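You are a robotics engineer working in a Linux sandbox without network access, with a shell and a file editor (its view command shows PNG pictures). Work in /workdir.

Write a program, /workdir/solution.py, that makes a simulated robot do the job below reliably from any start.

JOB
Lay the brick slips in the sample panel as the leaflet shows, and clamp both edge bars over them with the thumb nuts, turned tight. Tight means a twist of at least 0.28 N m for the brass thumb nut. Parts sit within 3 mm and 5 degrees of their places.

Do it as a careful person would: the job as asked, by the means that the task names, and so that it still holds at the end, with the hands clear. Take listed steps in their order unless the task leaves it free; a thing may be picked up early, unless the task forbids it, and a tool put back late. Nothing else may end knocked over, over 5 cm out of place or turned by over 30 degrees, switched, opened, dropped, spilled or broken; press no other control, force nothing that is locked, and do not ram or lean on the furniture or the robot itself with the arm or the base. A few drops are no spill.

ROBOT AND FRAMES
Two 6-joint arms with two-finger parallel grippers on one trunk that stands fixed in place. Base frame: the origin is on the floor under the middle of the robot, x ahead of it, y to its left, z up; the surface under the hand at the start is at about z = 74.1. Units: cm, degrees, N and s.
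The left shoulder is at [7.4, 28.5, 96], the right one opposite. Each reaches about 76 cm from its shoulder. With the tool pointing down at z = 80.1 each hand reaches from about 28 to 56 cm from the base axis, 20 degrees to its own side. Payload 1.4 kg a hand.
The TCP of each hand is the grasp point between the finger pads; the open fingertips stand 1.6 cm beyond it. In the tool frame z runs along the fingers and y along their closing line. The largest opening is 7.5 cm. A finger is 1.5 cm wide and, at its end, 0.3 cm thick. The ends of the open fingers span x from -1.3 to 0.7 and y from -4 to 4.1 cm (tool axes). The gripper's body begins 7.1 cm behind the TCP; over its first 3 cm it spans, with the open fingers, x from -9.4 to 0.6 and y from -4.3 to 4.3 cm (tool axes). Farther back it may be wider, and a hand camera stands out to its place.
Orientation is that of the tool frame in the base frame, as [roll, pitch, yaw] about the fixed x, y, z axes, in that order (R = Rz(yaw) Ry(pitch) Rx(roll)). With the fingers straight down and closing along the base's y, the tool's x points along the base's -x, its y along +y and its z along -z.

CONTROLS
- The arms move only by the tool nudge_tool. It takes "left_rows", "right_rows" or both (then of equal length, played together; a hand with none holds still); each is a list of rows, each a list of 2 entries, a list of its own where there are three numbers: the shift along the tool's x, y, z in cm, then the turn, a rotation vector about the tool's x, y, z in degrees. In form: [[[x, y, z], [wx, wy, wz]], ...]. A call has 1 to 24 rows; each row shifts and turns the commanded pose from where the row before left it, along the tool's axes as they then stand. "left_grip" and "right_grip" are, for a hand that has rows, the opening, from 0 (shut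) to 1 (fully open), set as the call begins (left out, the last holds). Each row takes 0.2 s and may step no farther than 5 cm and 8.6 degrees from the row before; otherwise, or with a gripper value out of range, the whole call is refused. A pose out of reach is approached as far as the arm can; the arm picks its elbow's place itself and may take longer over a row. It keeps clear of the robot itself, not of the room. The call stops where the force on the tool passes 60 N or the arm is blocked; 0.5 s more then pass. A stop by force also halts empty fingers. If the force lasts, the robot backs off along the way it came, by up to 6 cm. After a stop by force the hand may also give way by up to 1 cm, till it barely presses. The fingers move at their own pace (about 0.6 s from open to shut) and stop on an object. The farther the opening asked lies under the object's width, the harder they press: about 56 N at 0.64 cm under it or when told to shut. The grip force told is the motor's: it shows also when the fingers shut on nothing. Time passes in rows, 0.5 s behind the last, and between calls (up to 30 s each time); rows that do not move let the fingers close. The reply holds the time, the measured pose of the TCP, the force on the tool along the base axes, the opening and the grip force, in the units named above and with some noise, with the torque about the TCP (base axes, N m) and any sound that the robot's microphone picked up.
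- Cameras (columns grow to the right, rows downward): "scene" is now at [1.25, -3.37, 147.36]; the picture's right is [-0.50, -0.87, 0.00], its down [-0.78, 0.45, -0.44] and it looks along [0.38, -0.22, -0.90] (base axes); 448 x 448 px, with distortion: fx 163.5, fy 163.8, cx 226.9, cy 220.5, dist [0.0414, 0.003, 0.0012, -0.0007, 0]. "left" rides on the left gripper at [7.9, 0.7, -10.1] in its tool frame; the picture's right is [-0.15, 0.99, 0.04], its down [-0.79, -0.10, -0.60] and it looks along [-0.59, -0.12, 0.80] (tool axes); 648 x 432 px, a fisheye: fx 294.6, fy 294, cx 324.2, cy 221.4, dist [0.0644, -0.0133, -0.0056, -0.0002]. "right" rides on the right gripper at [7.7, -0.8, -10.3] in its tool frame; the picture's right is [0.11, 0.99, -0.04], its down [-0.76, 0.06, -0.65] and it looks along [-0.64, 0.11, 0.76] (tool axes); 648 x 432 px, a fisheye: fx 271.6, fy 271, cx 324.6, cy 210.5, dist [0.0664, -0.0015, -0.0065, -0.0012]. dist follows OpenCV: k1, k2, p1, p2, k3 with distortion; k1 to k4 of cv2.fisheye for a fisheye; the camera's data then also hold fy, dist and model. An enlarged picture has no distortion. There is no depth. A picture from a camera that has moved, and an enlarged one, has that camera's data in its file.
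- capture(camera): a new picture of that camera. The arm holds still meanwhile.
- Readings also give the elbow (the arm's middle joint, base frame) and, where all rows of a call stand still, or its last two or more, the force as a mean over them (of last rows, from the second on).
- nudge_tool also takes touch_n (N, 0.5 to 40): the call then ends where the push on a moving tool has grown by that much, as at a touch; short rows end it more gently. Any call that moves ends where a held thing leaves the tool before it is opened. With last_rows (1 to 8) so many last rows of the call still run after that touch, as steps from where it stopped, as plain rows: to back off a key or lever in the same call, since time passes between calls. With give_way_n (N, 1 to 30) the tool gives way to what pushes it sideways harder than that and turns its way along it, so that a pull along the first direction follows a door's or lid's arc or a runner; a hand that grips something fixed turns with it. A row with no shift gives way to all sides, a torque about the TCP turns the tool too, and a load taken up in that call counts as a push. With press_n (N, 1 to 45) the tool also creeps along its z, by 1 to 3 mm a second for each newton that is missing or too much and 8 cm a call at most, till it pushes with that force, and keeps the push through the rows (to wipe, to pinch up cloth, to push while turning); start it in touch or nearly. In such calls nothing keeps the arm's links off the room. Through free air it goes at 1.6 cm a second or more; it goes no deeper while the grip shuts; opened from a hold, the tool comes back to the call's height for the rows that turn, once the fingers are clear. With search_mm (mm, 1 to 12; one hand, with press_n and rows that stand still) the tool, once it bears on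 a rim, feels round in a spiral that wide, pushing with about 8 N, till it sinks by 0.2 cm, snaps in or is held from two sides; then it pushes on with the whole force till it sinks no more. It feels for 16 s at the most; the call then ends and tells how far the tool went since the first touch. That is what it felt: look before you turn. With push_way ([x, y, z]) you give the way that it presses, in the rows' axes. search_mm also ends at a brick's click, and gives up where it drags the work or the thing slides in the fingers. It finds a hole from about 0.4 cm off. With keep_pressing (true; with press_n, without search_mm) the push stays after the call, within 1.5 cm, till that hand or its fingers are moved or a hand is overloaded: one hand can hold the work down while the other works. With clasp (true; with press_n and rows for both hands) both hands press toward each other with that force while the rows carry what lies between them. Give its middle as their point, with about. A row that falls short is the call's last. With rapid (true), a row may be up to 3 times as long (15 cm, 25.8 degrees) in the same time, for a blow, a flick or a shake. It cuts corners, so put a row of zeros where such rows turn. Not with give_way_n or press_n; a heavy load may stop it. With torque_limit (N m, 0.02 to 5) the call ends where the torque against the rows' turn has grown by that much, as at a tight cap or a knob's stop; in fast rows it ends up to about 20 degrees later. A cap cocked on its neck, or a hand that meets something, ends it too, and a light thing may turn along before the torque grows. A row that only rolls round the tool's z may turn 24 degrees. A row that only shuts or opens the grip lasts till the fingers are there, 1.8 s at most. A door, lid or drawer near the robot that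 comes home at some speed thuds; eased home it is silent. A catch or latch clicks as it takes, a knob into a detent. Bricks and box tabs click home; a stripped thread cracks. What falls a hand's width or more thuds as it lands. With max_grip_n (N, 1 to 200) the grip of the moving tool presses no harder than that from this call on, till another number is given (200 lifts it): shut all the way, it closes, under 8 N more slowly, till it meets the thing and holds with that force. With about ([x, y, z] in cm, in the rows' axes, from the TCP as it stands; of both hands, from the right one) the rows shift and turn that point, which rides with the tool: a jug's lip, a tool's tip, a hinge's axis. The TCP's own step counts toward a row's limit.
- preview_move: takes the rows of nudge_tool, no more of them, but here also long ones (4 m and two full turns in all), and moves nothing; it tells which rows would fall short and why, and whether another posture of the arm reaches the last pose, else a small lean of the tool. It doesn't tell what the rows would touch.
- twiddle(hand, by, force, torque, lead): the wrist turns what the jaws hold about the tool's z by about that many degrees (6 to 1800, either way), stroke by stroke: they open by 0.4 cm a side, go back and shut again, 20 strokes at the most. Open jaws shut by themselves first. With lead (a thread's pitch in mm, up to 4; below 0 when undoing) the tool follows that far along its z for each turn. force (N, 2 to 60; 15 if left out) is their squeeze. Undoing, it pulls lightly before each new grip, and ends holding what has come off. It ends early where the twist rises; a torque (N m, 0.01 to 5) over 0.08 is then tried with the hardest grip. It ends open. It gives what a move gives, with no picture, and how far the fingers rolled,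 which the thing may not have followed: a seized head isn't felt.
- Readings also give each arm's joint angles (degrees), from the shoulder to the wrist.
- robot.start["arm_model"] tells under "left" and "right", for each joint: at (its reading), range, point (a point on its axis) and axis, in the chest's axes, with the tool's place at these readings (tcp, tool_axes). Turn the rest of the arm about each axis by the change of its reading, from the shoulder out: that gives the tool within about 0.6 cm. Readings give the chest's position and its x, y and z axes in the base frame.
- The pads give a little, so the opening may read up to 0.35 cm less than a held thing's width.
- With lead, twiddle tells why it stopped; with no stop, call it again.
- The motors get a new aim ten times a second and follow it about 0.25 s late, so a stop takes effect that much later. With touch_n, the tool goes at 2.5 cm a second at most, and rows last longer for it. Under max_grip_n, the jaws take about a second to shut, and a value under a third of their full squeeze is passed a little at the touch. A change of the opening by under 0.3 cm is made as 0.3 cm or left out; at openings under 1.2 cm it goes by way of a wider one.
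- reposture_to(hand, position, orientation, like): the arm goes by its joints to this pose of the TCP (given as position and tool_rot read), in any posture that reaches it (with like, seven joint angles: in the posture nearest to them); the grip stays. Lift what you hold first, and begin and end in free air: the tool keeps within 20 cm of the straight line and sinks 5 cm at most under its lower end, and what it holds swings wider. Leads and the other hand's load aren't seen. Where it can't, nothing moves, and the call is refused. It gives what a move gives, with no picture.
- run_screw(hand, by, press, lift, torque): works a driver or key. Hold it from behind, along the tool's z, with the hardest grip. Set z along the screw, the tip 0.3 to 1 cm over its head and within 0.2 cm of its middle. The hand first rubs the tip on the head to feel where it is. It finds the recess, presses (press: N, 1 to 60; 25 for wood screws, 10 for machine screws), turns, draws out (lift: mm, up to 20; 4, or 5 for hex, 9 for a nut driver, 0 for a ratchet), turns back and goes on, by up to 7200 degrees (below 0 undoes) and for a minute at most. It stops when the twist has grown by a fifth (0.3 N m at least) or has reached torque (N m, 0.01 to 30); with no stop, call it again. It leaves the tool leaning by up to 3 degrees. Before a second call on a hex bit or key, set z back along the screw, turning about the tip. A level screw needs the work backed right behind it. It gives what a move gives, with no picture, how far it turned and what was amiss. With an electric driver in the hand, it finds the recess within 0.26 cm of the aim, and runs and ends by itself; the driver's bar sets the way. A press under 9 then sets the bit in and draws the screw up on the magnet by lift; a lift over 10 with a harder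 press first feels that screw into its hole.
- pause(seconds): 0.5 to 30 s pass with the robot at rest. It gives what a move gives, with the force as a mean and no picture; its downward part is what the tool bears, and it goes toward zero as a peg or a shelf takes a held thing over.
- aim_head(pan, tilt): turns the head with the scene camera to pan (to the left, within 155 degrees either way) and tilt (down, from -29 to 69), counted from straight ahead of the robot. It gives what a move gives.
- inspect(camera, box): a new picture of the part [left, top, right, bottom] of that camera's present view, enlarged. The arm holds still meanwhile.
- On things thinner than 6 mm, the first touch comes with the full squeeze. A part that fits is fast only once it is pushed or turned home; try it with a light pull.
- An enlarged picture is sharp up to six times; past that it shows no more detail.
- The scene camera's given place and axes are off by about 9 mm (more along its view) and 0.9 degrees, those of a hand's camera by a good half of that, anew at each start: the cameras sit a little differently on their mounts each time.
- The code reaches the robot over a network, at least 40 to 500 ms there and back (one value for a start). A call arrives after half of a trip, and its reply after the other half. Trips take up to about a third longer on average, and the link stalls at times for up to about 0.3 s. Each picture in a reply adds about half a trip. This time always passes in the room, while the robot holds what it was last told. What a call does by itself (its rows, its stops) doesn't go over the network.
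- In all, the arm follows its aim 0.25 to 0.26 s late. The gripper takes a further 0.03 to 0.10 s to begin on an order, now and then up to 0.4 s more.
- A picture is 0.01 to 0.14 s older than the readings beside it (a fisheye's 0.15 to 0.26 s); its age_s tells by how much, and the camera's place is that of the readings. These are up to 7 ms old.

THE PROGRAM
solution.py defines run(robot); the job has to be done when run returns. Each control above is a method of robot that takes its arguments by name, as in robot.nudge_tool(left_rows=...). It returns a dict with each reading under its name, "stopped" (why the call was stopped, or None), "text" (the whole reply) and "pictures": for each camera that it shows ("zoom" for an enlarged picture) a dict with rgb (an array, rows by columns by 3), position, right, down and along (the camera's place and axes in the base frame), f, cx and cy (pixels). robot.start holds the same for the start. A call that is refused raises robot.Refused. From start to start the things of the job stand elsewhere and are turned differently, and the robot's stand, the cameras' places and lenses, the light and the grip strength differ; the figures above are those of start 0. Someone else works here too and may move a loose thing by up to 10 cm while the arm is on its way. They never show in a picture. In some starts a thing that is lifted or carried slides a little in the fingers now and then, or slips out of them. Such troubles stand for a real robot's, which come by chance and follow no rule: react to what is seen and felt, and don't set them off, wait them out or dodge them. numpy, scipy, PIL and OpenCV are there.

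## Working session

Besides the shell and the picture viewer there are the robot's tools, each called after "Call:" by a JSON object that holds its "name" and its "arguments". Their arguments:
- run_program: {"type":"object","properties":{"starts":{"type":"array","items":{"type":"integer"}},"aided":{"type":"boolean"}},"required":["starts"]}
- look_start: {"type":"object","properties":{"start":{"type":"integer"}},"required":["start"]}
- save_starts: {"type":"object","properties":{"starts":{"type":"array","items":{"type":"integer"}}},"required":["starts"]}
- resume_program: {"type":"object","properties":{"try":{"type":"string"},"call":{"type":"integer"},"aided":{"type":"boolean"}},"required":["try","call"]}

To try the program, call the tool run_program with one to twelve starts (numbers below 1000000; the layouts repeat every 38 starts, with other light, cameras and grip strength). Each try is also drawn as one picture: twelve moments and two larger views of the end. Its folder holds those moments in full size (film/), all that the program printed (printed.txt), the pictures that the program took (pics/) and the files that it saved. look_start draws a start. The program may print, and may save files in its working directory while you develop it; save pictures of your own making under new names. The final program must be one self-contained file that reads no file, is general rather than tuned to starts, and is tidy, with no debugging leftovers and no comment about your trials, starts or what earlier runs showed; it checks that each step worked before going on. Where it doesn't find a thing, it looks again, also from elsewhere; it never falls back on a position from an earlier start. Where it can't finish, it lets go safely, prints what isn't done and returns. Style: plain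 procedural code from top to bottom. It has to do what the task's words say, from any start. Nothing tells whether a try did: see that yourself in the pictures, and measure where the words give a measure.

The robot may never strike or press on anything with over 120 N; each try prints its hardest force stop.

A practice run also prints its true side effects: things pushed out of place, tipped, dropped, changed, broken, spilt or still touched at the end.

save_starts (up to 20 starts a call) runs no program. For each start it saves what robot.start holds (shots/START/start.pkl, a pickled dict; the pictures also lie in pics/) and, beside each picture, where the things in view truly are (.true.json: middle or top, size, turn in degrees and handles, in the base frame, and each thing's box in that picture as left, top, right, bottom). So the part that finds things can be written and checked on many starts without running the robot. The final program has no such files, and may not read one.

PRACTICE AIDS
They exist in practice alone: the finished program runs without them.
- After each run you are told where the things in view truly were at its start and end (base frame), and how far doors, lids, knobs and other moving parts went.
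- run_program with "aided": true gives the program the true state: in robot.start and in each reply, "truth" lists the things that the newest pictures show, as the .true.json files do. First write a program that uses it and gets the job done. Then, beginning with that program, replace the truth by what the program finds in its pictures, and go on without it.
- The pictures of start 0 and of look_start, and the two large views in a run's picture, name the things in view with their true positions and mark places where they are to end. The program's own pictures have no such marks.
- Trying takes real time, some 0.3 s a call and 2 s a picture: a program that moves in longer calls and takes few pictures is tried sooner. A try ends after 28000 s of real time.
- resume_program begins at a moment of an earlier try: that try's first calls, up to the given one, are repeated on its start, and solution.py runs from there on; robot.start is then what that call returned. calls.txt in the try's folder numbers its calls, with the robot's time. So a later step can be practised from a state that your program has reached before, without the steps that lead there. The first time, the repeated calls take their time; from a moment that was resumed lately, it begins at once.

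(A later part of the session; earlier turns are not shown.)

```bash
cd /workdir && cat src/f_skills.py dev/hooks.py exp/x0.py exp/x2.py
```

```text
# ---------------------------------------------------------------- handling parts

FOUND = 0.42


def fit_part(picture, kind, guess, spread):
    if kind == "thumb nut":
        spread = np.minimum(spread, (9, 9, 9, 1, 1, 0))
    return fit(picture, guess, lambda eye: part_edges(kind, eye), spread, (0, 0, size_of(kind)[2]))


def fit_panel(picture, hand, guess):
    """The panel's pose as this arm sees it."""
    near = apply(inv(guess), hand_pose(hand)[:3, 3])
    for shift, turn in ((0.2, 0.5), (0.7, 1.0)):
        panel, score = fit(picture, guess, panel_edges, (shift, shift, 0.2, 0.4, 0.4, turn), near)
        if score > 0.3:
            return panel
    raise Trouble("the panel is not where it was")


def sight_part(robot, hand, part, shift, turn):
    """Brings a loose part's pose up to date from the hand's camera."""
    T, score = fit_part(look(robot, hand), part["kind"], part["pose"], (shift, shift, 0.2, 0.4, 0.4, turn))
    if score < FOUND:
        raise Trouble(f"the {part['kind']} is not where it was")
    part["pose"] = T


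def sight_load(robot, hand, shift=0.3, turn=2.0):
    """Measures how the part sits in the fingers. Gives the picture, with that part masked."""
    load, picture = arms[hand]["load"], look(robot, hand)
    kind = load["kind"]
    if abs(arms[hand]["opening"] + 0.15 - size_of(kind)[1]) > 0.45:
        raise Trouble(f"the {kind} is not in the fingers")
    for widen in (1, 4):
        spread = np.array([shift, 0.06, 0.2, 0.7, turn, 0.5]) * [widen, 1, widen, widen, widen, 1]
        T, score = fit_part(picture, kind, hand_pose(hand) @ load["pose"], spread)
        if score > FOUND:
            load["pose"] = inv(hand_pose(hand)) @ T
            blot(picture, apply(T, corners(kind)), 4)
            return picture
    raise Trouble(f"the {kind} sits badly in the fingers")


def pick_up(robot, hand, part, grip):
    kind = part["kind"]
    travel(robot, hand, raised(part["pose"] @ grip, 6), opening_for(kind))
    sight_part(robot, hand, part, 0.8, 3)
    move(robot, hand, raised(part["pose"] @ grip, 2.2))
    sight_part(robot, hand, part, 0.25, 1)
    goal = part["pose"] @ grip
    settle(robot, hand, raised(goal, 2.2), 0.25, 1.2, 1.5)
    move(robot, hand, goal, touch_n=25)
    for across in (0.6, 0.12 if kind == "thumb nut" else 0.35):
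        too_low = max(gap(hand_pose(hand), goal)[2], 0)
        settle(robot, hand, raised(goal, -too_low - 0.15), across, 0.32, 2, 5)
    if not is_within(gap(hand_pose(hand), raised(goal, -0.3)), 0.6, 0.65, 3):
        raise Trouble(f"the fingers do not get round the {kind}")
    set_opening(robot, hand, 0)
    arms[hand]["load"] = {"kind": kind, "pose": inv(hand_pose(hand)) @ part["pose"]}
    arms[hand]["load"]["pose"][1, 3] = 0
    world["parts"] = [other for other in world["parts"] if other is not part]
    move(robot, hand, raised(hand_pose(hand), 4))
    sight_load(robot, hand)


def open_and_leave(robot, hand, width, easy_lead):
    """Takes the strain off the arm, opens just enough to let go, and rises."""
    arm = arms[hand]
    send(robot, hand, [stepped(arm["read"], easy_lead)] * 5, width + 0.45)
    arm["load"] = None
    move(robot, hand, raised(hand_pose(hand), 6))


def line_up(robot, hand, panel, target, across, height, rounds):
    """Brings the held part to a pose in the panel's frame, by sight. Gives the panel's pose as
    last seen, and whether the part was seen there."""
    load = arms[hand]["load"]
    for left in range(rounds, -1, -1):
        panel = fit_panel(sight_load(robot, hand), hand, panel)
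        miss = gap(hand_pose(hand) @ load["pose"], panel @ target)
        if is_within(miss, across, height, 3) and abs(miss[5]) * size_of(load["kind"])[0] < 100 * across:
            return panel, True
        if left:
            settle(robot, hand, panel @ target @ inv(load["pose"]), min(0.7 * across, 0.1), 0.8 * height, 0.5, rounds)
    return panel, False


def carry_over(robot, hand, target):
    """Brings the held part well above a pose in the panel's frame. Gives the panel's pose as seen."""
    load = arms[hand]["load"]
    travel(robot, hand, world["panel"] @ raised(target, 3.8) @ inv(load["pose"]))
    panel = fit_panel(sight_load(robot, hand), hand, world["panel"])
    settle(robot, hand, panel @ raised(target, 3.8) @ inv(load["pose"]), 0.25, 0.9, 1)
    return panel


def seat_load(robot, hand, seat, target):
    """Lowers the held slip or bar into its seat and lets go."""
    load = arms[hand]["load"]
    kind, panel = load["kind"], carry_over(robot, hand, target)
    mouth, across = (2.4, 0.1) if kind == "edge bar" else (1.4, 0.15)
    for _ in range(4):
        move(robot, hand, panel @ raised(target, mouth) @ inv(load["pose"]))
        panel, _ = line_up(robot, hand, panel, raised(target, mouth), across, 0.55, 5)
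        easy_lead = lead_of(hand)
        # With a deep grip the fingertips come down on the ribs before the slip reaches the floor.
        tips = apply(inv(load["pose"]), finger_points(0))[:, 2].min()
        rest = 0 if kind == "edge bar" else max(0.75 * world["scale"] - tips, 0)
        for above in np.linspace(mouth, rest - 0.2, round(mouth) + 2)[1:]:
            move(robot, hand, panel @ raised(target, above) @ inv(load["pose"]), touch_n=25)
        panel, home = line_up(robot, hand, panel, raised(target, rest), 0.26, 0.3, 3)
        if home:
            break
        send(robot, hand, [raised(stepped(arms[hand]["read"], easy_lead), 3)])
    else:
        raise Trouble(f"the {kind} does not go into its place")
    open_and_leave(robot, hand, size_of(kind)[1], easy_lead)
    picture = look(robot, hand)
    around = dict(picture, usable=picture["usable"].copy())
    blot(around, apply(panel @ target, corners(kind, 0.3)), 2)
    panel = fit_panel(around, hand, panel)
    T, score = fit_part(picture, kind, panel @ target, (0.2, 0.2, 0.02, 0.1, 0.1, 1))
    world["seated"][seat] = inv(panel) @ T


def set_down(robot, hand, spot):
    """Puts the held part on a free spot of the table."""
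    load = arms[hand]["load"]
    travel(robot, hand, raised(spot, 4) @ inv(load["pose"]))
    sight_load(robot, hand)
    move(robot, hand, raised(spot, 1.5) @ inv(load["pose"]))
    easy_lead = lead_of(hand)
    move(robot, hand, raised(spot, -0.3) @ inv(load["pose"]), touch_n=25)
    world["parts"].append({"kind": load["kind"], "pose": spot})
    open_and_leave(robot, hand, size_of(load["kind"])[1] + 1, easy_lead)


def slide(robot, hand, part, press, shift):
    """Presses the shut fingers lightly on a part and draws it over the table."""
    travel(robot, hand, raised(part["pose"] @ press, 5), 0)
    sight_part(robot, hand, part, 0.8, 3)
    touch = part["pose"] @ press
    move(robot, hand, raised(touch, 1.2))
    settle(robot, hand, raised(touch, 1.2), 0.25, 0.7, 3, 4)
    move(robot, hand, raised(touch, -1.6), touch_n=25)
    count = int(2 + length(shift) / 0.7)
    aim, overrun = arms[hand]["aim"], 1 + 0.8 / length(shift)
    send(robot, hand, [pose(shift * overrun * (i + 1) / count) @ aim for i in range(count)])
    part["pose"] = pose(gap(touch, hand_pose(hand))[:3] * [1, 1, 0]) @ part["pose"]
    send(robot, hand, [arms[hand]["read"], raised(arms[hand]["read"], 6)])
    sight_part(robot, hand, part, 1.0, 8)



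# ======== development hooks (never part of the final file)
import pickle, sys, time, os
np.set_printoptions(suppress=True, precision=2, linewidth=170)
_LOG = open('out.txt', 'w'); _FITS = []; _N = [0]; _LAST = {}
def log(*a):
    print('[%d t%.0f]' % (_N[0], _LAST.get('t', 0)), *a, file=_LOG); _LOG.flush()
class Spy:
    def __init__(s, r): s.r = r; s.start = r.start; s.Refused = r.Refused
    def __getattr__(s, n):
        def f(**k):
            rep = getattr(s.r, n)(**k); _N[0] += 1
            for key in ('t', 'truth'):
                if key in rep: _LAST[key] = rep[key]
            if 't' in rep: _LAST['rep'] = rep
            if rep.get('stopped'): log('STOP', n, rep['stopped'])
            for key in rep:
                if 'sound' in key or 'heard' in key: log('SOUND', key, rep[key])
            if n == 'inspect' and k['camera'] == 'scene':
                p = dict(rep['pictures']['zoom']); p['rgb'] = cv2.imencode('.png', p['rgb'])[1]
                pickle.dump(dict(n=_N[0], box=k['box'], pic=p, truth=rep.get('truth')), open('scene.pkl', 'ab'))
            return rep
        return f
def overlay(picture, T, model, text='', guess=None):
    im = picture['rgb'][..., ::-1].copy(); im[picture['usable'] == 0] //= 2
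    for TT, col in ((guess, (255, 80, 0)), (T, (0, 200, 0))):
        if TT is None: continue
        E = model(apply(inv(TT), picture['camera'][:3, 3]))
        for p in project(picture, apply(TT, E[:, :3])):
            if np.abs(p).max() < 2000: cv2.circle(im, (int(p[0] * 16), int(p[1] * 16)), 12 if TT is T else 6, col, -1, cv2.LINE_AA, 4)
    cv2.putText(im, text, (100, im.shape[0] - 10), 0, .6, (0, 255, 255), 2)
    return im
_fit = fit
def fit(picture, guess, model, spread, pivot=(0, 0, 0)):
    T, s = _fit(picture, guess, model, spread, pivot)
    who = sys._getframe(1).f_code.co_name
    if picture.get('model') == 'fisheye':
        d = gap(pose(pivot), inv(guess) @ T @ pose(pivot))
        log('   fit#%d' % len(_FITS), who, '%.2f' % s, d)
        _FITS.append(0)
        pickle.dump(cv2.imencode('.jpg', overlay(picture, T, model, '#%d %s %.2f' % (len(_FITS) - 1, who, s)), [1, 85])[1], open('fits.pkl', 'ab'))
    return T, s
NAMES = {'yellow brick slip': 'yellow slip', 'red brick slip': 'red slip', 'brown half slip': 'half slip', 'edge bar': 'edge bar', 'brass thumb nut': 'thumb nut'}
def tpose(t): return pose(t['centre'][:2] + [t['foot_top_z'][0]], (0, 0, t['yaw'] + (90 if t['name'] == 'edge bar' else 0)))
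def true_world(tr):
    tr = list({(t['name'], tuple(t['centre'])): t for t in tr if 'centre' in t}.values())
    pan = [t for t in tr if t['name'] == 'sample panel'][0]
    world['panel'] = tpose(pan); world.setdefault('scale', pan['size'][0] / 45.2); world.setdefault('seated', {})
    world['parts'] = [dict(kind=NAMES[t['name']], pose=tpose(t)) for t in tr if t['name'] in NAMES and t['foot_top_z'][0] < table_height() + .5]
    H = np.zeros(MAP_SHAPE); P = np.concatenate([map_points(), H[..., None]], -1)
    for t in tr:
        if t['name'] not in NAMES and t is not pan:
            q = np.abs(apply(inv(tpose(t)), P)); s = np.array(t['size']); ins = (q[..., 0] < s[0] / 2) & (q[..., 1] < s[1] / 2)
            H = np.maximum(H, ins * s[2] * ((1 - q[..., 1] / (s[1] / 2)) if 'leaflet' in t['name'] else 1))
    world['clutter'] = H; world['table'] = P[..., 0] > 17
def _wrap(name, after):
    f = globals()[name]
    def g(*a, **k):
        n = _N[0]
        try: r = f(*a, **k)
        except Trouble as e: log('TROUBLE in', name, e); raise
        after(r, _N[0] - n, *a, **k); return r
    globals()[name] = g
_wrap('settle', lambda r, n, robot, h, goal, *a, **k: n and log('  settle', r, n, gap(hand_pose(h), goal)))
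_wrap('move', lambda r, n, robot, h, goal, **k: log('  move', gap(hand_pose(h), goal), 'lead', gap(arms[h]['read'], arms[h]['aim'])[:3], _LAST['rep'][h + '_force']))
_wrap('line_up', lambda r, n, robot, h, p, t, *a: log('  lined', r[1], n, gap(hand_pose(h) @ arms[h]['load']['pose'], r[0] @ t)))
_wrap('pick_up', lambda r, n, robot, h, part, grip: log('PICKED', h, part['kind'], n, 'vs plan', gap(np.eye(4), grip @ arms[h]['load']['pose']), 'open', arms[h]['opening'], size_of(part['kind'])[1]))
_wrap('seat_load', lambda r, n, robot, h, seat, t: log('SEATED', h, seat, n, gap(t, world['seated'][seat]) if seat in world['seated'] else None))
def tiles(robot):
    tr=[];p=robot.start['pictures']['scene']
    for k in (-1,0,1):
        u,v,w=p['cx']+p['f']*(.2+.72*k),p['cy']+.07*p['f'],.42*p['f']
        tr+=robot.inspect(camera='scene',box=[int(u-w),int(v-w),min(448,int(u+w)),int(v+w)])['truth']
    return tr
def begin(robot):
    for hand in SIDE:
        arms[hand]={'errors':np.zeros(len(ERROR_SPREAD))}
        note(hand,robot.start);arms[hand]['aim']=arms[hand]['read']
        arms[hand]['mount']=inv(arms[hand]['read'])@prepared(robot.start['pictures'][hand])['camera']
    true_world(robot.start['truth']);map_obstacles()
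    for hand in SIDE: park(robot,hand)
    robot.aim_head(pan=0,tilt=60)
    true_world(tiles(robot)+robot.start['truth']);k=world['scale'];world['scale']*=1.015
    t=time.process_time();calibrate(robot);log('scale',k,world['scale'],time.process_time()-t)
    for h in SIDE: log(h,arms[h]['errors'],arms[h]['mount'][:3,3])
def where(kind,near):
    c=[t for t in _LAST['truth'] if NAMES.get(t['name'])==kind]
    t=min(c,key=lambda t:length(np.array(t['centre'])-near));return t['centre'],t['yaw'],t['tilt']
def run(robot):
    robot=Spy(robot);begin(robot)
    try:
      for kind in ('yellow slip','red slip','half slip','edge bar','thumb nut'):
        for _ in range(10):
            seats=[i for i in range(12) if SEATS[i][0]==kind and i not in world['seated']]
            if not seats: break
            plans=[(plan_move(p,seats,np.zeros),p) for p in world['parts'] if p['kind']==kind]
            if not plans: break
            (c,hand,grip,seat,target),part=min(plans,key=lambda x:x[0][0])
            log('PLAN',kind,part['pose'][:2,3],c,hand,slant(grip),seat,target[:2,3])
            if c>1e9:
                t=time.time();(c,hand,press,shift),part=min([(plan_slide(p,np.zeros),p) for p in world['parts'] if p['kind']==kind],key=lambda x:x[0][0])
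                log('PLAN slide',c,hand,shift,time.time()-t)
                if c>1e9: break
                map_obstacles(part)
                for h in SIDE:
                    if h!=hand: park(robot,h)
                slide(robot,hand,part,press,shift);continue
            if kind=='thumb nut': pickle.dump((world,arms),open('state%d.pkl'%_N[0],'wb'))
            map_obstacles(part)
            for h in SIDE:
                if h!=hand: park(robot,h)
            pick_up(robot,hand,part,grip)
            if seat is None: set_down(robot,hand,target)
            elif kind=='thumb nut':
                load=arms[hand]['load'];panel=world['panel']
                panel=carry_over(robot,hand,target)
                move(robot, hand, raised(panel @ target, 1.4) @ inv(load["pose"]))
                panel,_ = line_up(robot, hand, panel, raised(target, 1.4), 0.1,.5,5)
                move(robot, hand, raised(panel @ target, 0.3) @ inv(load["pose"]))
                def st(r):
                    note(hand,r);log(gap(panel@target,hand_pose(hand)@load['pose']),where('thumb nut',hand_pose(hand)[:3,3]),{k:v for k,v in r.items() if not k.startswith(('left','right','chest','text','truth','pict','head'))})
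                st(_LAST['rep']);log('nut in hand',load['pose'][:3,3])
                st(robot.nudge_tool(**{hand+'_rows':[[[0,0,0],[0,0,0]]]*3},press_n=6,search_mm=4))
                for i in range(3):
                    r=robot.twiddle(hand=hand,by=1800,force=25,torque=.35,lead=1.25);st(r)
                    fit_panel(look(robot,hand),hand,panel)
                    if r['stopped']: break
                arms[hand]['aim']=arms[hand]['read']
                open_and_leave(robot,hand,4,np.zeros(6));world['seated'][seat]=target
            else: seat_load(robot,hand,seat,target)
    except Trouble as e: log('END',e)
```

Call:
{"name": "run_program", "arguments": {"starts": [3,0], "aided": true}}

```text
start 3: the program ran to its end; ended at 531 s after 320 calls; force stops 0; side effects: bp bar0 is still touched; picture: runs/020_start3/film.png
truly, at the start (base frame, cm): sample panel middle [38.4, -14.8, 75.8], turned -95.0 degrees; yellow brick slip middle [33.3, 24.9, 74.4], turned -7.0 degrees; yellow brick slip middle [28.5, -45.0, 74.4], turned 8.0 degrees; red brick slip middle [34.3, 15.9, 74.4], turned -12.0 degrees; red brick slip middle [29.4, -61.2, 74.4], turned 142.0 degrees; brown half slip middle [57.2, 7.5, 74.4], turned -113.0 degrees; brown half slip middle [34.4, 36.2, 74.4], turned -109.0 degrees; brown half slip middle [59.3, -42.6, 74.4], turned 7.0 degrees; brown half slip middle [52.2, -57.6, 74.4], turned -150.0 degrees; edge bar middle [24.8, -1.5, 74.1], turned -5.0 degrees; edge bar middle [21.9, -25.5, 74.1], turned -5.0 degrees; brass thumb nut middle [52.1, 17.8, 74.4], turned -47.0 degrees; brass thumb nut middle [36.4, -50.8, 74.4], turned 133.0 degrees; leaflet middle [68.6, -17.3, 86.3], turned -95.0 degrees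; fence nut middle [46.3, 46.8, 74.3], turned -141.0 degrees
truly, at the end (base frame, cm): sample panel middle [38.4, -14.9, 75.8], turned -95.0 degrees; yellow brick slip middle [39.1, -4.4, 75.6], turned -95.0 degrees; yellow brick slip middle [37.6, -25.4, 75.6], turned 85.0 degrees; red brick slip middle [31.5, -14.3, 75.6], turned -95.0 degrees; red brick slip middle [45.2, -15.4, 75.6], turned -94.0 degrees; brown half slip middle [46.6, 0.2, 75.6], turned 85.0 degrees; brown half slip middle [32.7, 1.4, 75.6], turned 85.0 degrees; brown half slip middle [30.1, -30.0, 75.6], turned 85.0 degrees; brown half slip middle [44.0, -31.1, 75.6], turned -95.0 degrees; edge bar middle [36.9, -36.2, 81.1], turned -94.0 degrees; edge bar middle [21.9, -25.5, 74.1], turned -5.0 degrees; brass thumb nut middle [52.1, 17.8, 74.4], turned -47.0 degrees; brass thumb nut middle [36.4, -50.8, 74.4], turned 133.0 degrees; leaflet middle [68.6, -17.3, 86.3], turned -95.0 degrees; cross screwdriver middle [38.7, 62.4, 75.1], turned 82.0 degrees

start 0: the program ran to its end; ended at 564 s after 401 calls; force stops 0; side effects: none; picture: runs/020_start0/film.png
truly, at the start (base frame, cm): sample panel middle [38.7, -32.9, 76.2], turned -103.0 degrees; yellow brick slip middle [39.0, 1.1, 74.8], turned -132.0 degrees; yellow brick slip middle [29.7, -61.9, 74.8], turned -6.0 degrees; red brick slip middle [41.2, 16.2, 74.8], turned 177.0 degrees; red brick slip middle [25.8, -73.3, 74.8], turned 147.0 degrees; brown half slip middle [52.3, -0.8, 74.8], turned 161.0 degrees; brown half slip middle [55.7, 10.6, 74.8], turned 46.0 degrees; brown half slip middle [54.4, -76.7, 74.8], turned -28.0 degrees; brown half slip middle [50.4, -65.8, 74.8], turned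 -140.0 degrees; edge bar middle [24.2, -14.0, 74.6], turned -14.0 degrees; edge bar middle [23.4, -35.7, 74.6], turned -15.0 degrees; brass thumb nut middle [53.1, -49.5, 74.8], turned 83.0 degrees; brass thumb nut middle [56.9, -16.5, 74.8], turned 111.0 degrees; fence nut middle [48.9, 30.4, 74.9], turned -96.0 degrees; cross screwdriver middle [36.0, 39.8, 75.6], turned 55.0 degrees
truly, at the end (base frame, cm): sample panel middle [35.6, -36.6, 76.2], turned -107.0 degrees; yellow brick slip middle [38.5, -27.1, 76.0], turned -107.0 degrees; yellow brick slip middle [32.9, -46.0, 76.0], turned -107.0 degrees; red brick slip middle [29.5, -34.7, 76.0], turned 73.0 degrees; red brick slip middle [41.9, -38.4, 76.0], turned -106.0 degrees; brown half slip middle [33.7, -20.5, 76.0], turned 73.0 degrees; brown half slip middle [37.7, -52.5, 76.0], turned 73.0 degrees; brown half slip middle [54.0, -76.4, 74.8], turned -28.0 degrees; brown half slip middle [25.1, -49.1, 76.3], turned -108.0 degrees; edge bar middle [24.2, -14.0, 74.6], turned -14.0 degrees; edge bar middle [23.4, -35.7, 74.6], turned -16.0 degrees; brass thumb nut middle [53.1, -49.5, 74.8], turned 83.0 degrees; brass thumb nut middle [56.9, -16.5, 74.8], turned 111.0 degrees; cross screwdriver middle [36.0, 39.8, 75.6], turned 55.0 degrees
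```

```bash
cd /workdir && tail -32 runs/020_start3/out.txt; echo ------; grep -n -E "PLAN|SEATED|PICKED|TROUBLE|END|STOP|SOUND" runs/020_start0/out.txt; cat runs/020_start0/printed.txt | tail
```

```text
[293 t479]   move [ 0.95 -0.21  1.09 -0.43 -1.69 -0.08] lead [ 0.37 -0.07  0.57] [-0.4, 0.0, -3.1]
[294 t479]    fit#165 fit_part 0.90 [ 0.01  0.03  0.05 -0.13  0.01  0.04]
[294 t479] PICKED left half slip 9 vs plan [ 0.14  0.03  0.25 -0.15 -0.04  0.63] open 5.81 5.8761098422626095
[296 t484]    fit#166 fit_part 0.85 [ 0.02  0.    0.03 -0.03  0.01  0.06]
[296 t484]    fit#167 fit_panel 0.75 [ 0.    0.04  0.04  0.13  0.05 -0.09]
[297 t486]   settle True 1 [-0.07 -0.1  -0.54 -0.24  0.09 -0.2 ]
[298 t487]   move [-0.08  0.06 -0.36  0.18  0.22  0.36] lead [-0.56 -0.08 -0.91] [5.9, -2.3, -0.1]
[299 t487]    fit#168 fit_part 0.85 [ 0.03  0.01  0.05  0.04 -0.18 -0.1 ]
[299 t487]    fit#169 fit_panel 0.75 [ 0.1   0.01  0.01 -0.1   0.04 -0.06]
[299 t487]   lined True 1 [-0.08 -0.07 -0.39  0.04  0.29  0.4 ]
[300 t489]   move [-0.03  0.02  0.1   0.2  -0.12  0.47] lead [-0.62 -0.12 -0.82] [-4.9, 4.0, 0.6]
[301 t490]   move [-0.01  0.02 -0.11  0.31 -0.02 -0.  ] lead [-0.61 -0.06 -0.93] [0.2, -0.1, 0.7]
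[302 t490]    fit#170 fit_part 0.85 [-0.   -0.01 -0.01 -0.14  0.09  0.08]
[302 t490]    fit#171 fit_panel 0.72 [-0.02 -0.   -0.07 -0.06  0.    0.01]
[302 t490]   lined True 1 [-0.02  0.07  0.04  0.42  0.17 -0.07]
[304 t494]   move [ 0.28 -0.15  1.3  -0.82 -1.08  0.01] lead [-0.31 -0.25  0.38] [-0.3, 0.9, -2.8]
[305 t494]    fit#172 fit_panel 0.68 [ 0.01  0.04  0.1   0.01 -0.08 -0.08]
[305 t494]    fit#173 fit_part 0.67 [-0.05 -0.04  0.02  0.01  0.03 -0.28]
[305 t494] SEATED left 5 11 [ 0.05  0.04  0.02 -0.01 -0.03 -0.28]
[305 t494] PLAN edge bar [24.8 -1.5] -2.9129277299771865 right 0.0 9 [21.86  0.  ]
[311 t517]   settle True 1 [-0.14  0.09  0.07 -0.15  0.53 -0.08]
[312 t517]    fit#174 fit_part 0.72 [ 0.16  0.03 -0.08 -0.01 -0.07 -0.15]
[313 t519]   move [-0.19 -0.18 -0.03  0.13 -0.01 -0.43] lead [-0.87 -0.58 -0.92] [-1.0, -1.1, 1.9]
[314 t519]    fit#175 fit_part 0.73 [-0.   -0.03  0.    0.02 -0.03  0.05]
[315 t521]   move [-0.09 -0.01 -0.05  0.07  0.13 -0.28] lead [-0.94 -0.6  -0.96] [0.2, -0.6, 2.4]
[317 t525]   move [ 0.44  0.66  1.19  1.5  -0.82 -0.09] lead [-0.48  0.11  0.39] [0.7, 0.2, -4.4]
[318 t525]    fit#176 fit_part 0.57 [-0.    0.01  0.06 -0.03 -0.2  -0.22]
[318 t525] PICKED right edge bar 11 vs plan [ 0.    0.01  0.16  0.   -0.26 -0.3 ] open 3.86 3.9174065615084057
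[320 t531]    fit#177 fit_part 0.38 [ 0.03 -0.   -0.06  0.02  0.63  0.07]
[320 t531]    fit#178 fit_part 0.39 [ 0.04 -0.   -0.07  0.4   0.62  0.07]
[320 t531] TROUBLE in seat_load the edge bar sits badly in the fingers
[320 t531] END the edge bar sits badly in the fingers
------
36:[37 t84] PLAN yellow slip [ 29.7 -61.9] -1.2836231388682842 right 0.0 1 [9.84 0.  ]
43:[45 t98] PICKED right yellow slip 8 vs plan [-0.06 -0.   -0.03  0.25 -0.6   0.11] open 5.47 5.4985084303574085
59:[57 t114] SEATED right 1 12 [-0.05 -0.02 -0.01 -0.   -0.01 -0.09]
60:[57 t114] PLAN yellow slip [39.   1.1] 1.6118216385168316 right 0.0 0 [-9.84  0.  ]
70:[68 t130] PICKED right yellow slip 11 vs plan [ 0.   -0.23 -0.26 -4.73 -4.66  0.82] open 5.47 5.4985084303574085
85:[78 t143] SEATED right 0 10 [-0.03  0.   -0.01  0.   -0.02 -0.07]
86:[78 t143] PLAN red slip [ 25.8 -73.3] 0.21393278259708665 right 0.0 3 [0.   6.46]
95:[88 t158] PICKED right red slip 10 vs plan [ 0.05  0.    0.3  -0.02 -0.2   0.14] open 5.47 5.4985084303574085
110:[99 t173] SEATED right 3 11 [-0.   -0.1   0.   -0.   -0.07  0.01]
111:[99 t173] PLAN red slip [41.2 16.2] 6.745940217952811 left 0.0 None [35.  6.]
118:[110 t198] PICKED left red slip 9 vs plan [-0.01  0.1  -0.23  0.56 -2.09 -0.17] open 5.47 5.4985084303574085
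123:[116 t208] PLAN red slip [35.  6.] 0.3517089028490107 right 0.0 2 [ 0.   -6.46]
131:[128 t237] PICKED right red slip 10 vs plan [-0.04  0.06 -0.33  0.08  2.54  0.21] open 5.45 5.4985084303574085
147:[139 t252] SEATED right 2 11 [ 0.04 -0.07 -0.   -0.   -0.07 -0.14]
148:[139 t252] PLAN half slip [52.3 -0.8] 1.2147325522924102 left 24.99999999999999 4 [-14.76  -6.46]
157:[152 t279] PICKED left half slip 11 vs plan [-0.02  0.01  0.29 -0.11 -0.27  0.34] open 5.43 5.4985084303574085
180:[172 t300] SEATED left 4 20 [-0.05 -0.06  0.    0.01 -0.06  0.21]
181:[172 t300] PLAN half slip [55.7 10.6] 5.351803477040799 left 9.999999999999975 None [35.  0.]
189:[181 t314] PICKED left half slip 9 vs plan [-0.22  0.02  0.09  0.08 -0.34  0.  ] open 5.45 5.4985084303574085
195:[189 t332] PLAN half slip [35.  0.] -2.2556523413609204 right 0.0 7 [14.76  6.46]
203:[201 t361] PICKED right half slip 10 vs plan [ 0.02 -0.   -0.1  -0.2  -0.06 -0.15] open 5.45 5.4985084303574085
222:[218 t382] SEATED right 7 17 [-0.05  0.07  0.02  0.   -0.05  0.42]
223:[218 t382] PLAN half slip [ 54.4 -76.7] inf left 20.00000000000001 5 [-14.76   6.46]
224:[218 t382] PLAN slide 2.6380658170871025 right [-10.94   1.15   0.  ] 1.1123929023742676
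230:[226 t398] PLAN half slip [ 41.98 -66.67] 2.225493470391696 right 9.999999999999975 6 [14.76 -6.46]
239:[241 t418] PICKED right half slip 15 vs plan [ 0.23 -0.01  0.02 -0.19 -0.16 -0.12] open 5.45 5.4985084303574085
363:[390 t544] SEATED right 6 149 [ 0.47 -0.02  0.   -0.   -0.   -0.41]
364:[390 t544] PLAN half slip [ 54.4 -76.7] inf left 20.00000000000001 5 [-14.76   6.46]
365:[390 t544] PLAN slide 5.049082417718919 right [-9.71  7.05  0.  ] 0.6643457412719727
372:[401 t564] END the half slip is not where it was
```

View /workdir/runs/020_start0/film.png

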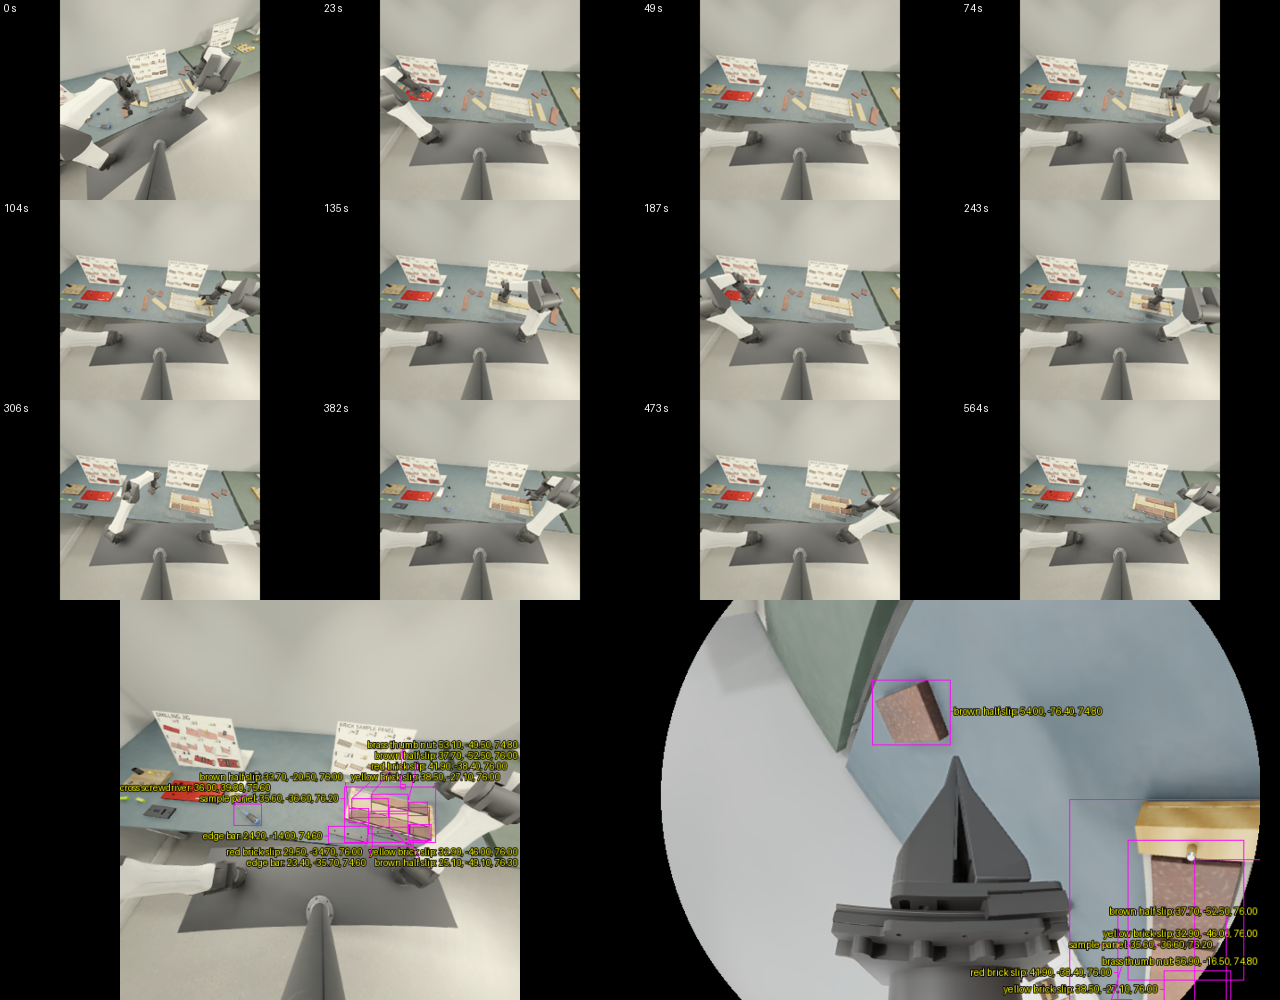

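```bash
cd /workdir && sed -n '223,290p;360,372p' runs/020_start0/out.txt
```

```text
[218 t382] PLAN half slip [ 54.4 -76.7] inf left 20.00000000000001 5 [-14.76   6.46]
[218 t382] PLAN slide 2.6380658170871025 right [-10.94   1.15   0.  ] 1.1123929023742676
[220 t389]   settle True 1 [-0.13 -0.18  0.18 -0.3   0.29  0.07]
[221 t389]    fit#113 fit_part 0.82 [ 0.26  0.01 -0.09  0.14 -0.09 -0.53]
[222 t391]   move [ 0.   -0.03 -0.07 -0.15 -0.18 -0.33] lead [-0.57 -0.18 -1.4 ] [-7.5, 4.3, 1.7]
[223 t392]   move [-0.2   0.23 -1.75  0.63  0.57 -0.09] lead [-0.78  0.06 -3.14] [-5.5, 4.3, 7.3]
[226 t398]    fit#114 fit_part 0.85 [-0.29  0.17  0.04  0.12 -0.01 -0.69]
[226 t398] PLAN half slip [ 41.98 -66.67] 2.225493470391696 right 9.999999999999975 6 [14.76 -6.46]
[229 t405]    fit#115 fit_part 0.86 [-0.06  0.1  -0.02  0.03  0.11  0.13]
[230 t407]   move [-0.27  0.4  -0.93  0.85  0.68 -0.16] lead [-0.03  0.4  -0.99] [0.6, -1.5, 1.3]
[231 t407]    fit#116 fit_part 0.86 [-0.05 -0.06  0.01  0.    0.07 -0.04]
[233 t409]   settle True 2 [-0.05  0.13 -0.45  0.05  0.09  0.18]
[234 t410]   move [-0.21  0.29 -0.6   0.59  0.52  0.15] lead [-0.22  0.52 -1.11] [0.2, 0.2, 1.2]
[238 t414]   settle True 4 [-0.07  0.14 -0.16  0.19  0.07  0.16]
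[240 t418]   move [ 0.43 -0.49  1.71 -1.45 -1.17 -0.02] lead [ 0.38 -0.38  1.26] [2.4, -2.2, -3.0]
[241 t418]    fit#117 fit_part 0.86 [ 0.24 -0.01  0.04  0.   -0.13 -0.21]
[241 t418] PICKED right half slip 15 vs plan [ 0.23 -0.01  0.02 -0.19 -0.16 -0.12] open 5.45 5.4985084303574085
[243 t422]    fit#118 fit_part 0.85 [-0.01 -0.03  0.07 -0.02  0.69  0.02]
[243 t422]    fit#119 fit_panel 0.73 [ 0.24  0.   -0.01 -0.28  0.22 -0.58]
[244 t423]   settle True 1 [-0.06  0.07 -0.59  0.23  0.52 -0.23]
[245 t424]   move [-0.03 -0.11 -0.02 -0.34 -0.15 -0.27] lead [-0.36  0.41 -0.54] [-0.5, -0.1, 1.6]
[246 t424]    fit#120 fit_part 0.83 [-0.04  0.04  0.15 -0.1   1.02 -0.18]
[246 t424]    fit#121 fit_panel 0.61 [-0.03 -0.    0.04 -0.08  0.08 -0.2 ]
[248 t426]   settle True 2 [ 0.07 -0.02  0.4  -0.02 -0.24  0.07]
[249 t426]    fit#122 fit_part 0.84 [ 0.04 -0.02 -0.16 -0.07 -1.33  0.07]
[249 t426]    fit#123 fit_panel 0.60 [ 0.02  0.04  0.01  0.05 -0.01 -0.01]
[254 t432]   settle False 5 [ 0.19 -0.01  0.01 -0.55 -0.04  0.32]
[255 t432]    fit#124 fit_part 0.85 [ 0.01 -0.   -0.03 -0.03 -0.27 -0.02]
[255 t432]    fit#125 fit_panel 0.64 [-0.03 -0.05  0.03 -0.07 -0.02  0.26]
[257 t434]   settle True 2 [ 0.03 -0.09  0.09 -0.07 -0.11 -0.1 ]
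[258 t434]    fit#126 fit_part 0.75 [-0.    0.    0.01 -0.02 -0.02 -0.01]
[258 t434]    fit#127 fit_panel 0.60 [-0.01 -0.    0.   -0.01  0.03  0.05]
[258 t434]   lined True 13 [ 0.03 -0.08  0.09 -0.03 -0.14 -0.05]
[259 t435]   move [-0.2   0.16 -0.39  0.38  0.26 -0.13] lead [-0.06  0.33 -0.35] [-0.9, 2.2, -0.4]
[260 t436]   move [-0.42  0.21 -0.63  0.44  0.96 -0.24] lead [-0.42  0.63 -0.96] [-1.6, 1.3, 3.4]
[261 t436]    fit#128 fit_part 0.87 [-0.    0.02  0.01 -0.03  0.17 -0.03]
[261 t436]    fit#129 fit_panel 0.61 [-0.01  0.03 -0.02  0.14  0.05  0.19]
[264 t440]   settle False 3 [-0.43  0.26 -0.39 -0.03  0.79  0.1 ]
[265 t440]    fit#130 fit_part 0.87 [-0.    0.    0.   -0.   -0.45  0.03]
[265 t440]    fit#131 fit_panel 0.61 [ 0.05  0.02 -0.08 -0.08 -0.13 -0.04]
[268 t443]   settle False 3 [-0.41  0.13 -0.38 -0.13  1.09 -0.08]
[269 t443]    fit#132 fit_part 0.87 [-0.   -0.    0.01 -0.02 -0.44 -0.04]
[269 t443]    fit#133 fit_panel 0.61 [ 0.12  0.02 -0.13 -0.08  0.49  0.49]
[272 t446]   settle False 3 [-0.14 -0.21 -0.29 -0.93  0.44  0.41]
[273 t446]    fit#134 fit_part 0.87 [-0.    0.    0.02  0.08 -1.34 -0.02]
[273 t446]    fit#135 fit_panel 0.60 [-0.13 -0.33 -0.24 -0.55  0.33  0.14]
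[273 t446]   lined False 13 [-0.47  0.01 -0.53  0.84  0.67  0.57]
[275 t449]   move [-0.43  0.17 -0.62  0.75  0.98 -0.27] lead [-0.11  0.04 -0.54] [-0.3, 0.4, 0.3]
[276 t449]    fit#136 fit_part 0.86 [ 0.01 -0.   -0.02  0.09 -0.07 -0.06]
[276 t449]    fit#137 fit_panel 0.64 [ 0.2   0.3   0.35  0.78 -0.15 -0.37]
[278 t451]   settle True 2 [ 0.02  0.07 -0.04  0.21 -0.1  -0.19]
[279 t451]    fit#138 fit_part 0.83 [-0.03  0.    0.16  0.09  1.65 -0.02]
[279 t451]    fit#139 fit_panel 0.63 [-0.01  0.   -0.01  0.07  0.08  0.01]
[279 t451]   lined True 4 [ 0.01  0.03 -0.22 -1.31  0.28 -0.16]
[280 t453]   move [-0.05  0.22 -0.38 -0.73  0.25  0.38] lead [-0.22  0.33 -0.69] [-0.7, -0.2, -0.8]
[281 t454]   move [-0.1   0.28 -0.68 -0.04  0.18  0.33] lead [-0.31  0.61 -1.36] [1.7, -4.5, 7.6]
[282 t454]    fit#140 fit_part 0.81 [-0.04  0.06  0.17  0.01  1.02 -0.03]
[282 t454]    fit#141 fit_panel 0.62 [ 0.1   0.07 -0.05  0.17 -0.22 -0.07]
[285 t457]   settle False 3 [-0.03 -0.01 -0.4  -0.2   0.16  0.14]
[286 t457]    fit#142 fit_part 0.80 [-0.06  0.05  0.29 -0.03  0.92  0.12]
[286 t457]    fit#143 fit_panel 0.61 [-0.   -0.04 -0.04 -0.21 -0.25  0.01]
[289 t460]   settle False 3 [-0.07 -0.08 -0.62 -0.2   0.15  0.17]
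[290 t460]    fit#144 fit_part 0.82 [-0.02  0.    0.03 -0.06  0.87  0.18]
[290 t460]    fit#145 fit_panel 0.61 [ 0.   -0.11 -0.03 -0.26  0.05  0.05]
[293 t464]   settle False 3 [-0.14 -0.36 -0.09 -1.01  0.34  0.06]
[294 t464]    fit#146 fit_part 0.88 [-0.01  0.02  0.22 -0.22 -0.    0.07]
[294 t464]    fit#147 fit_panel 0.64 [-0.05 -0.1  -0.26 -0.48 -0.08 -0.01]
[294 t464]   lined False 13 [-0.27 -0.31 -0.56 -1.02  0.62 -0.01]
[389 t544]   move [ 2.54  2.26  2.08  6.44 -6.7   0.1 ] lead [-0.15 -0.19  0.02] [0.8, -0.5, -2.1]
[390 t544]    fit#191 fit_panel 0.65 [-0.19  0.12 -0.01 -0.05  0.14  0.41]
[390 t544]    fit#192 fit_part 0.57 [ 0.47 -0.02  0.   -0.   -0.   -0.41]
[390 t544] SEATED right 6 149 [ 0.47 -0.02  0.   -0.   -0.   -0.41]
[390 t544] PLAN half slip [ 54.4 -76.7] inf left 20.00000000000001 5 [-14.76   6.46]
[390 t544] PLAN slide 5.049082417718919 right [-9.71  7.05  0.  ] 0.6643457412719727
[393 t553]   settle True 1 [ 0.32  0.13  0.33 -0.19 -0.3   0.42]
[394 t553]    fit#193 fit_part 0.84 [-0.24 -0.27 -0.05 -0.11 -0.18  0.03]
[395 t554]   move [-0.25  0.12 -0.15  0.39  0.08  0.02] lead [-0.05  0.76 -1.86] [-0.7, 0.6, 0.9]
[397 t556]   settle True 2 [-0.19 -0.13  0.36 -0.06  0.24 -0.53]
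[398 t558]   move [-0.47  0.23 -1.63  0.93  1.05 -0.25] lead [-0.59  0.71 -2.95] [-6.1, 4.5, 3.7]
[401 t564]    fit#194 fit_part 0.02 [ 0.58 -1.09 -0.12  0.    0.11 -1.03]
[401 t564] END the half slip is not where it was
```

```bash
cd /workdir && cat tools/fits.py; python3 tools/fits.py runs/020_start0 127 128 129 135 191 192
```

```text
import sys,pickle,cv2
sys.path.insert(0,'/workdir/tools');from mont import mont
def loadall(f):
    L=[];f=open(f,'rb')
    try:
        while 1:L.append(pickle.load(f))
    except EOFError: return L
if __name__=='__main__':
    L=loadall(sys.argv[1]+'/fits.pkl');ids=[int(a) for a in sys.argv[2:]]
    mont([cv2.imdecode(L[i],1) for i in ids],'/tmp/a.png',2 if len(ids)<=4 else 3,1 if len(ids)<=4 else .75)
```

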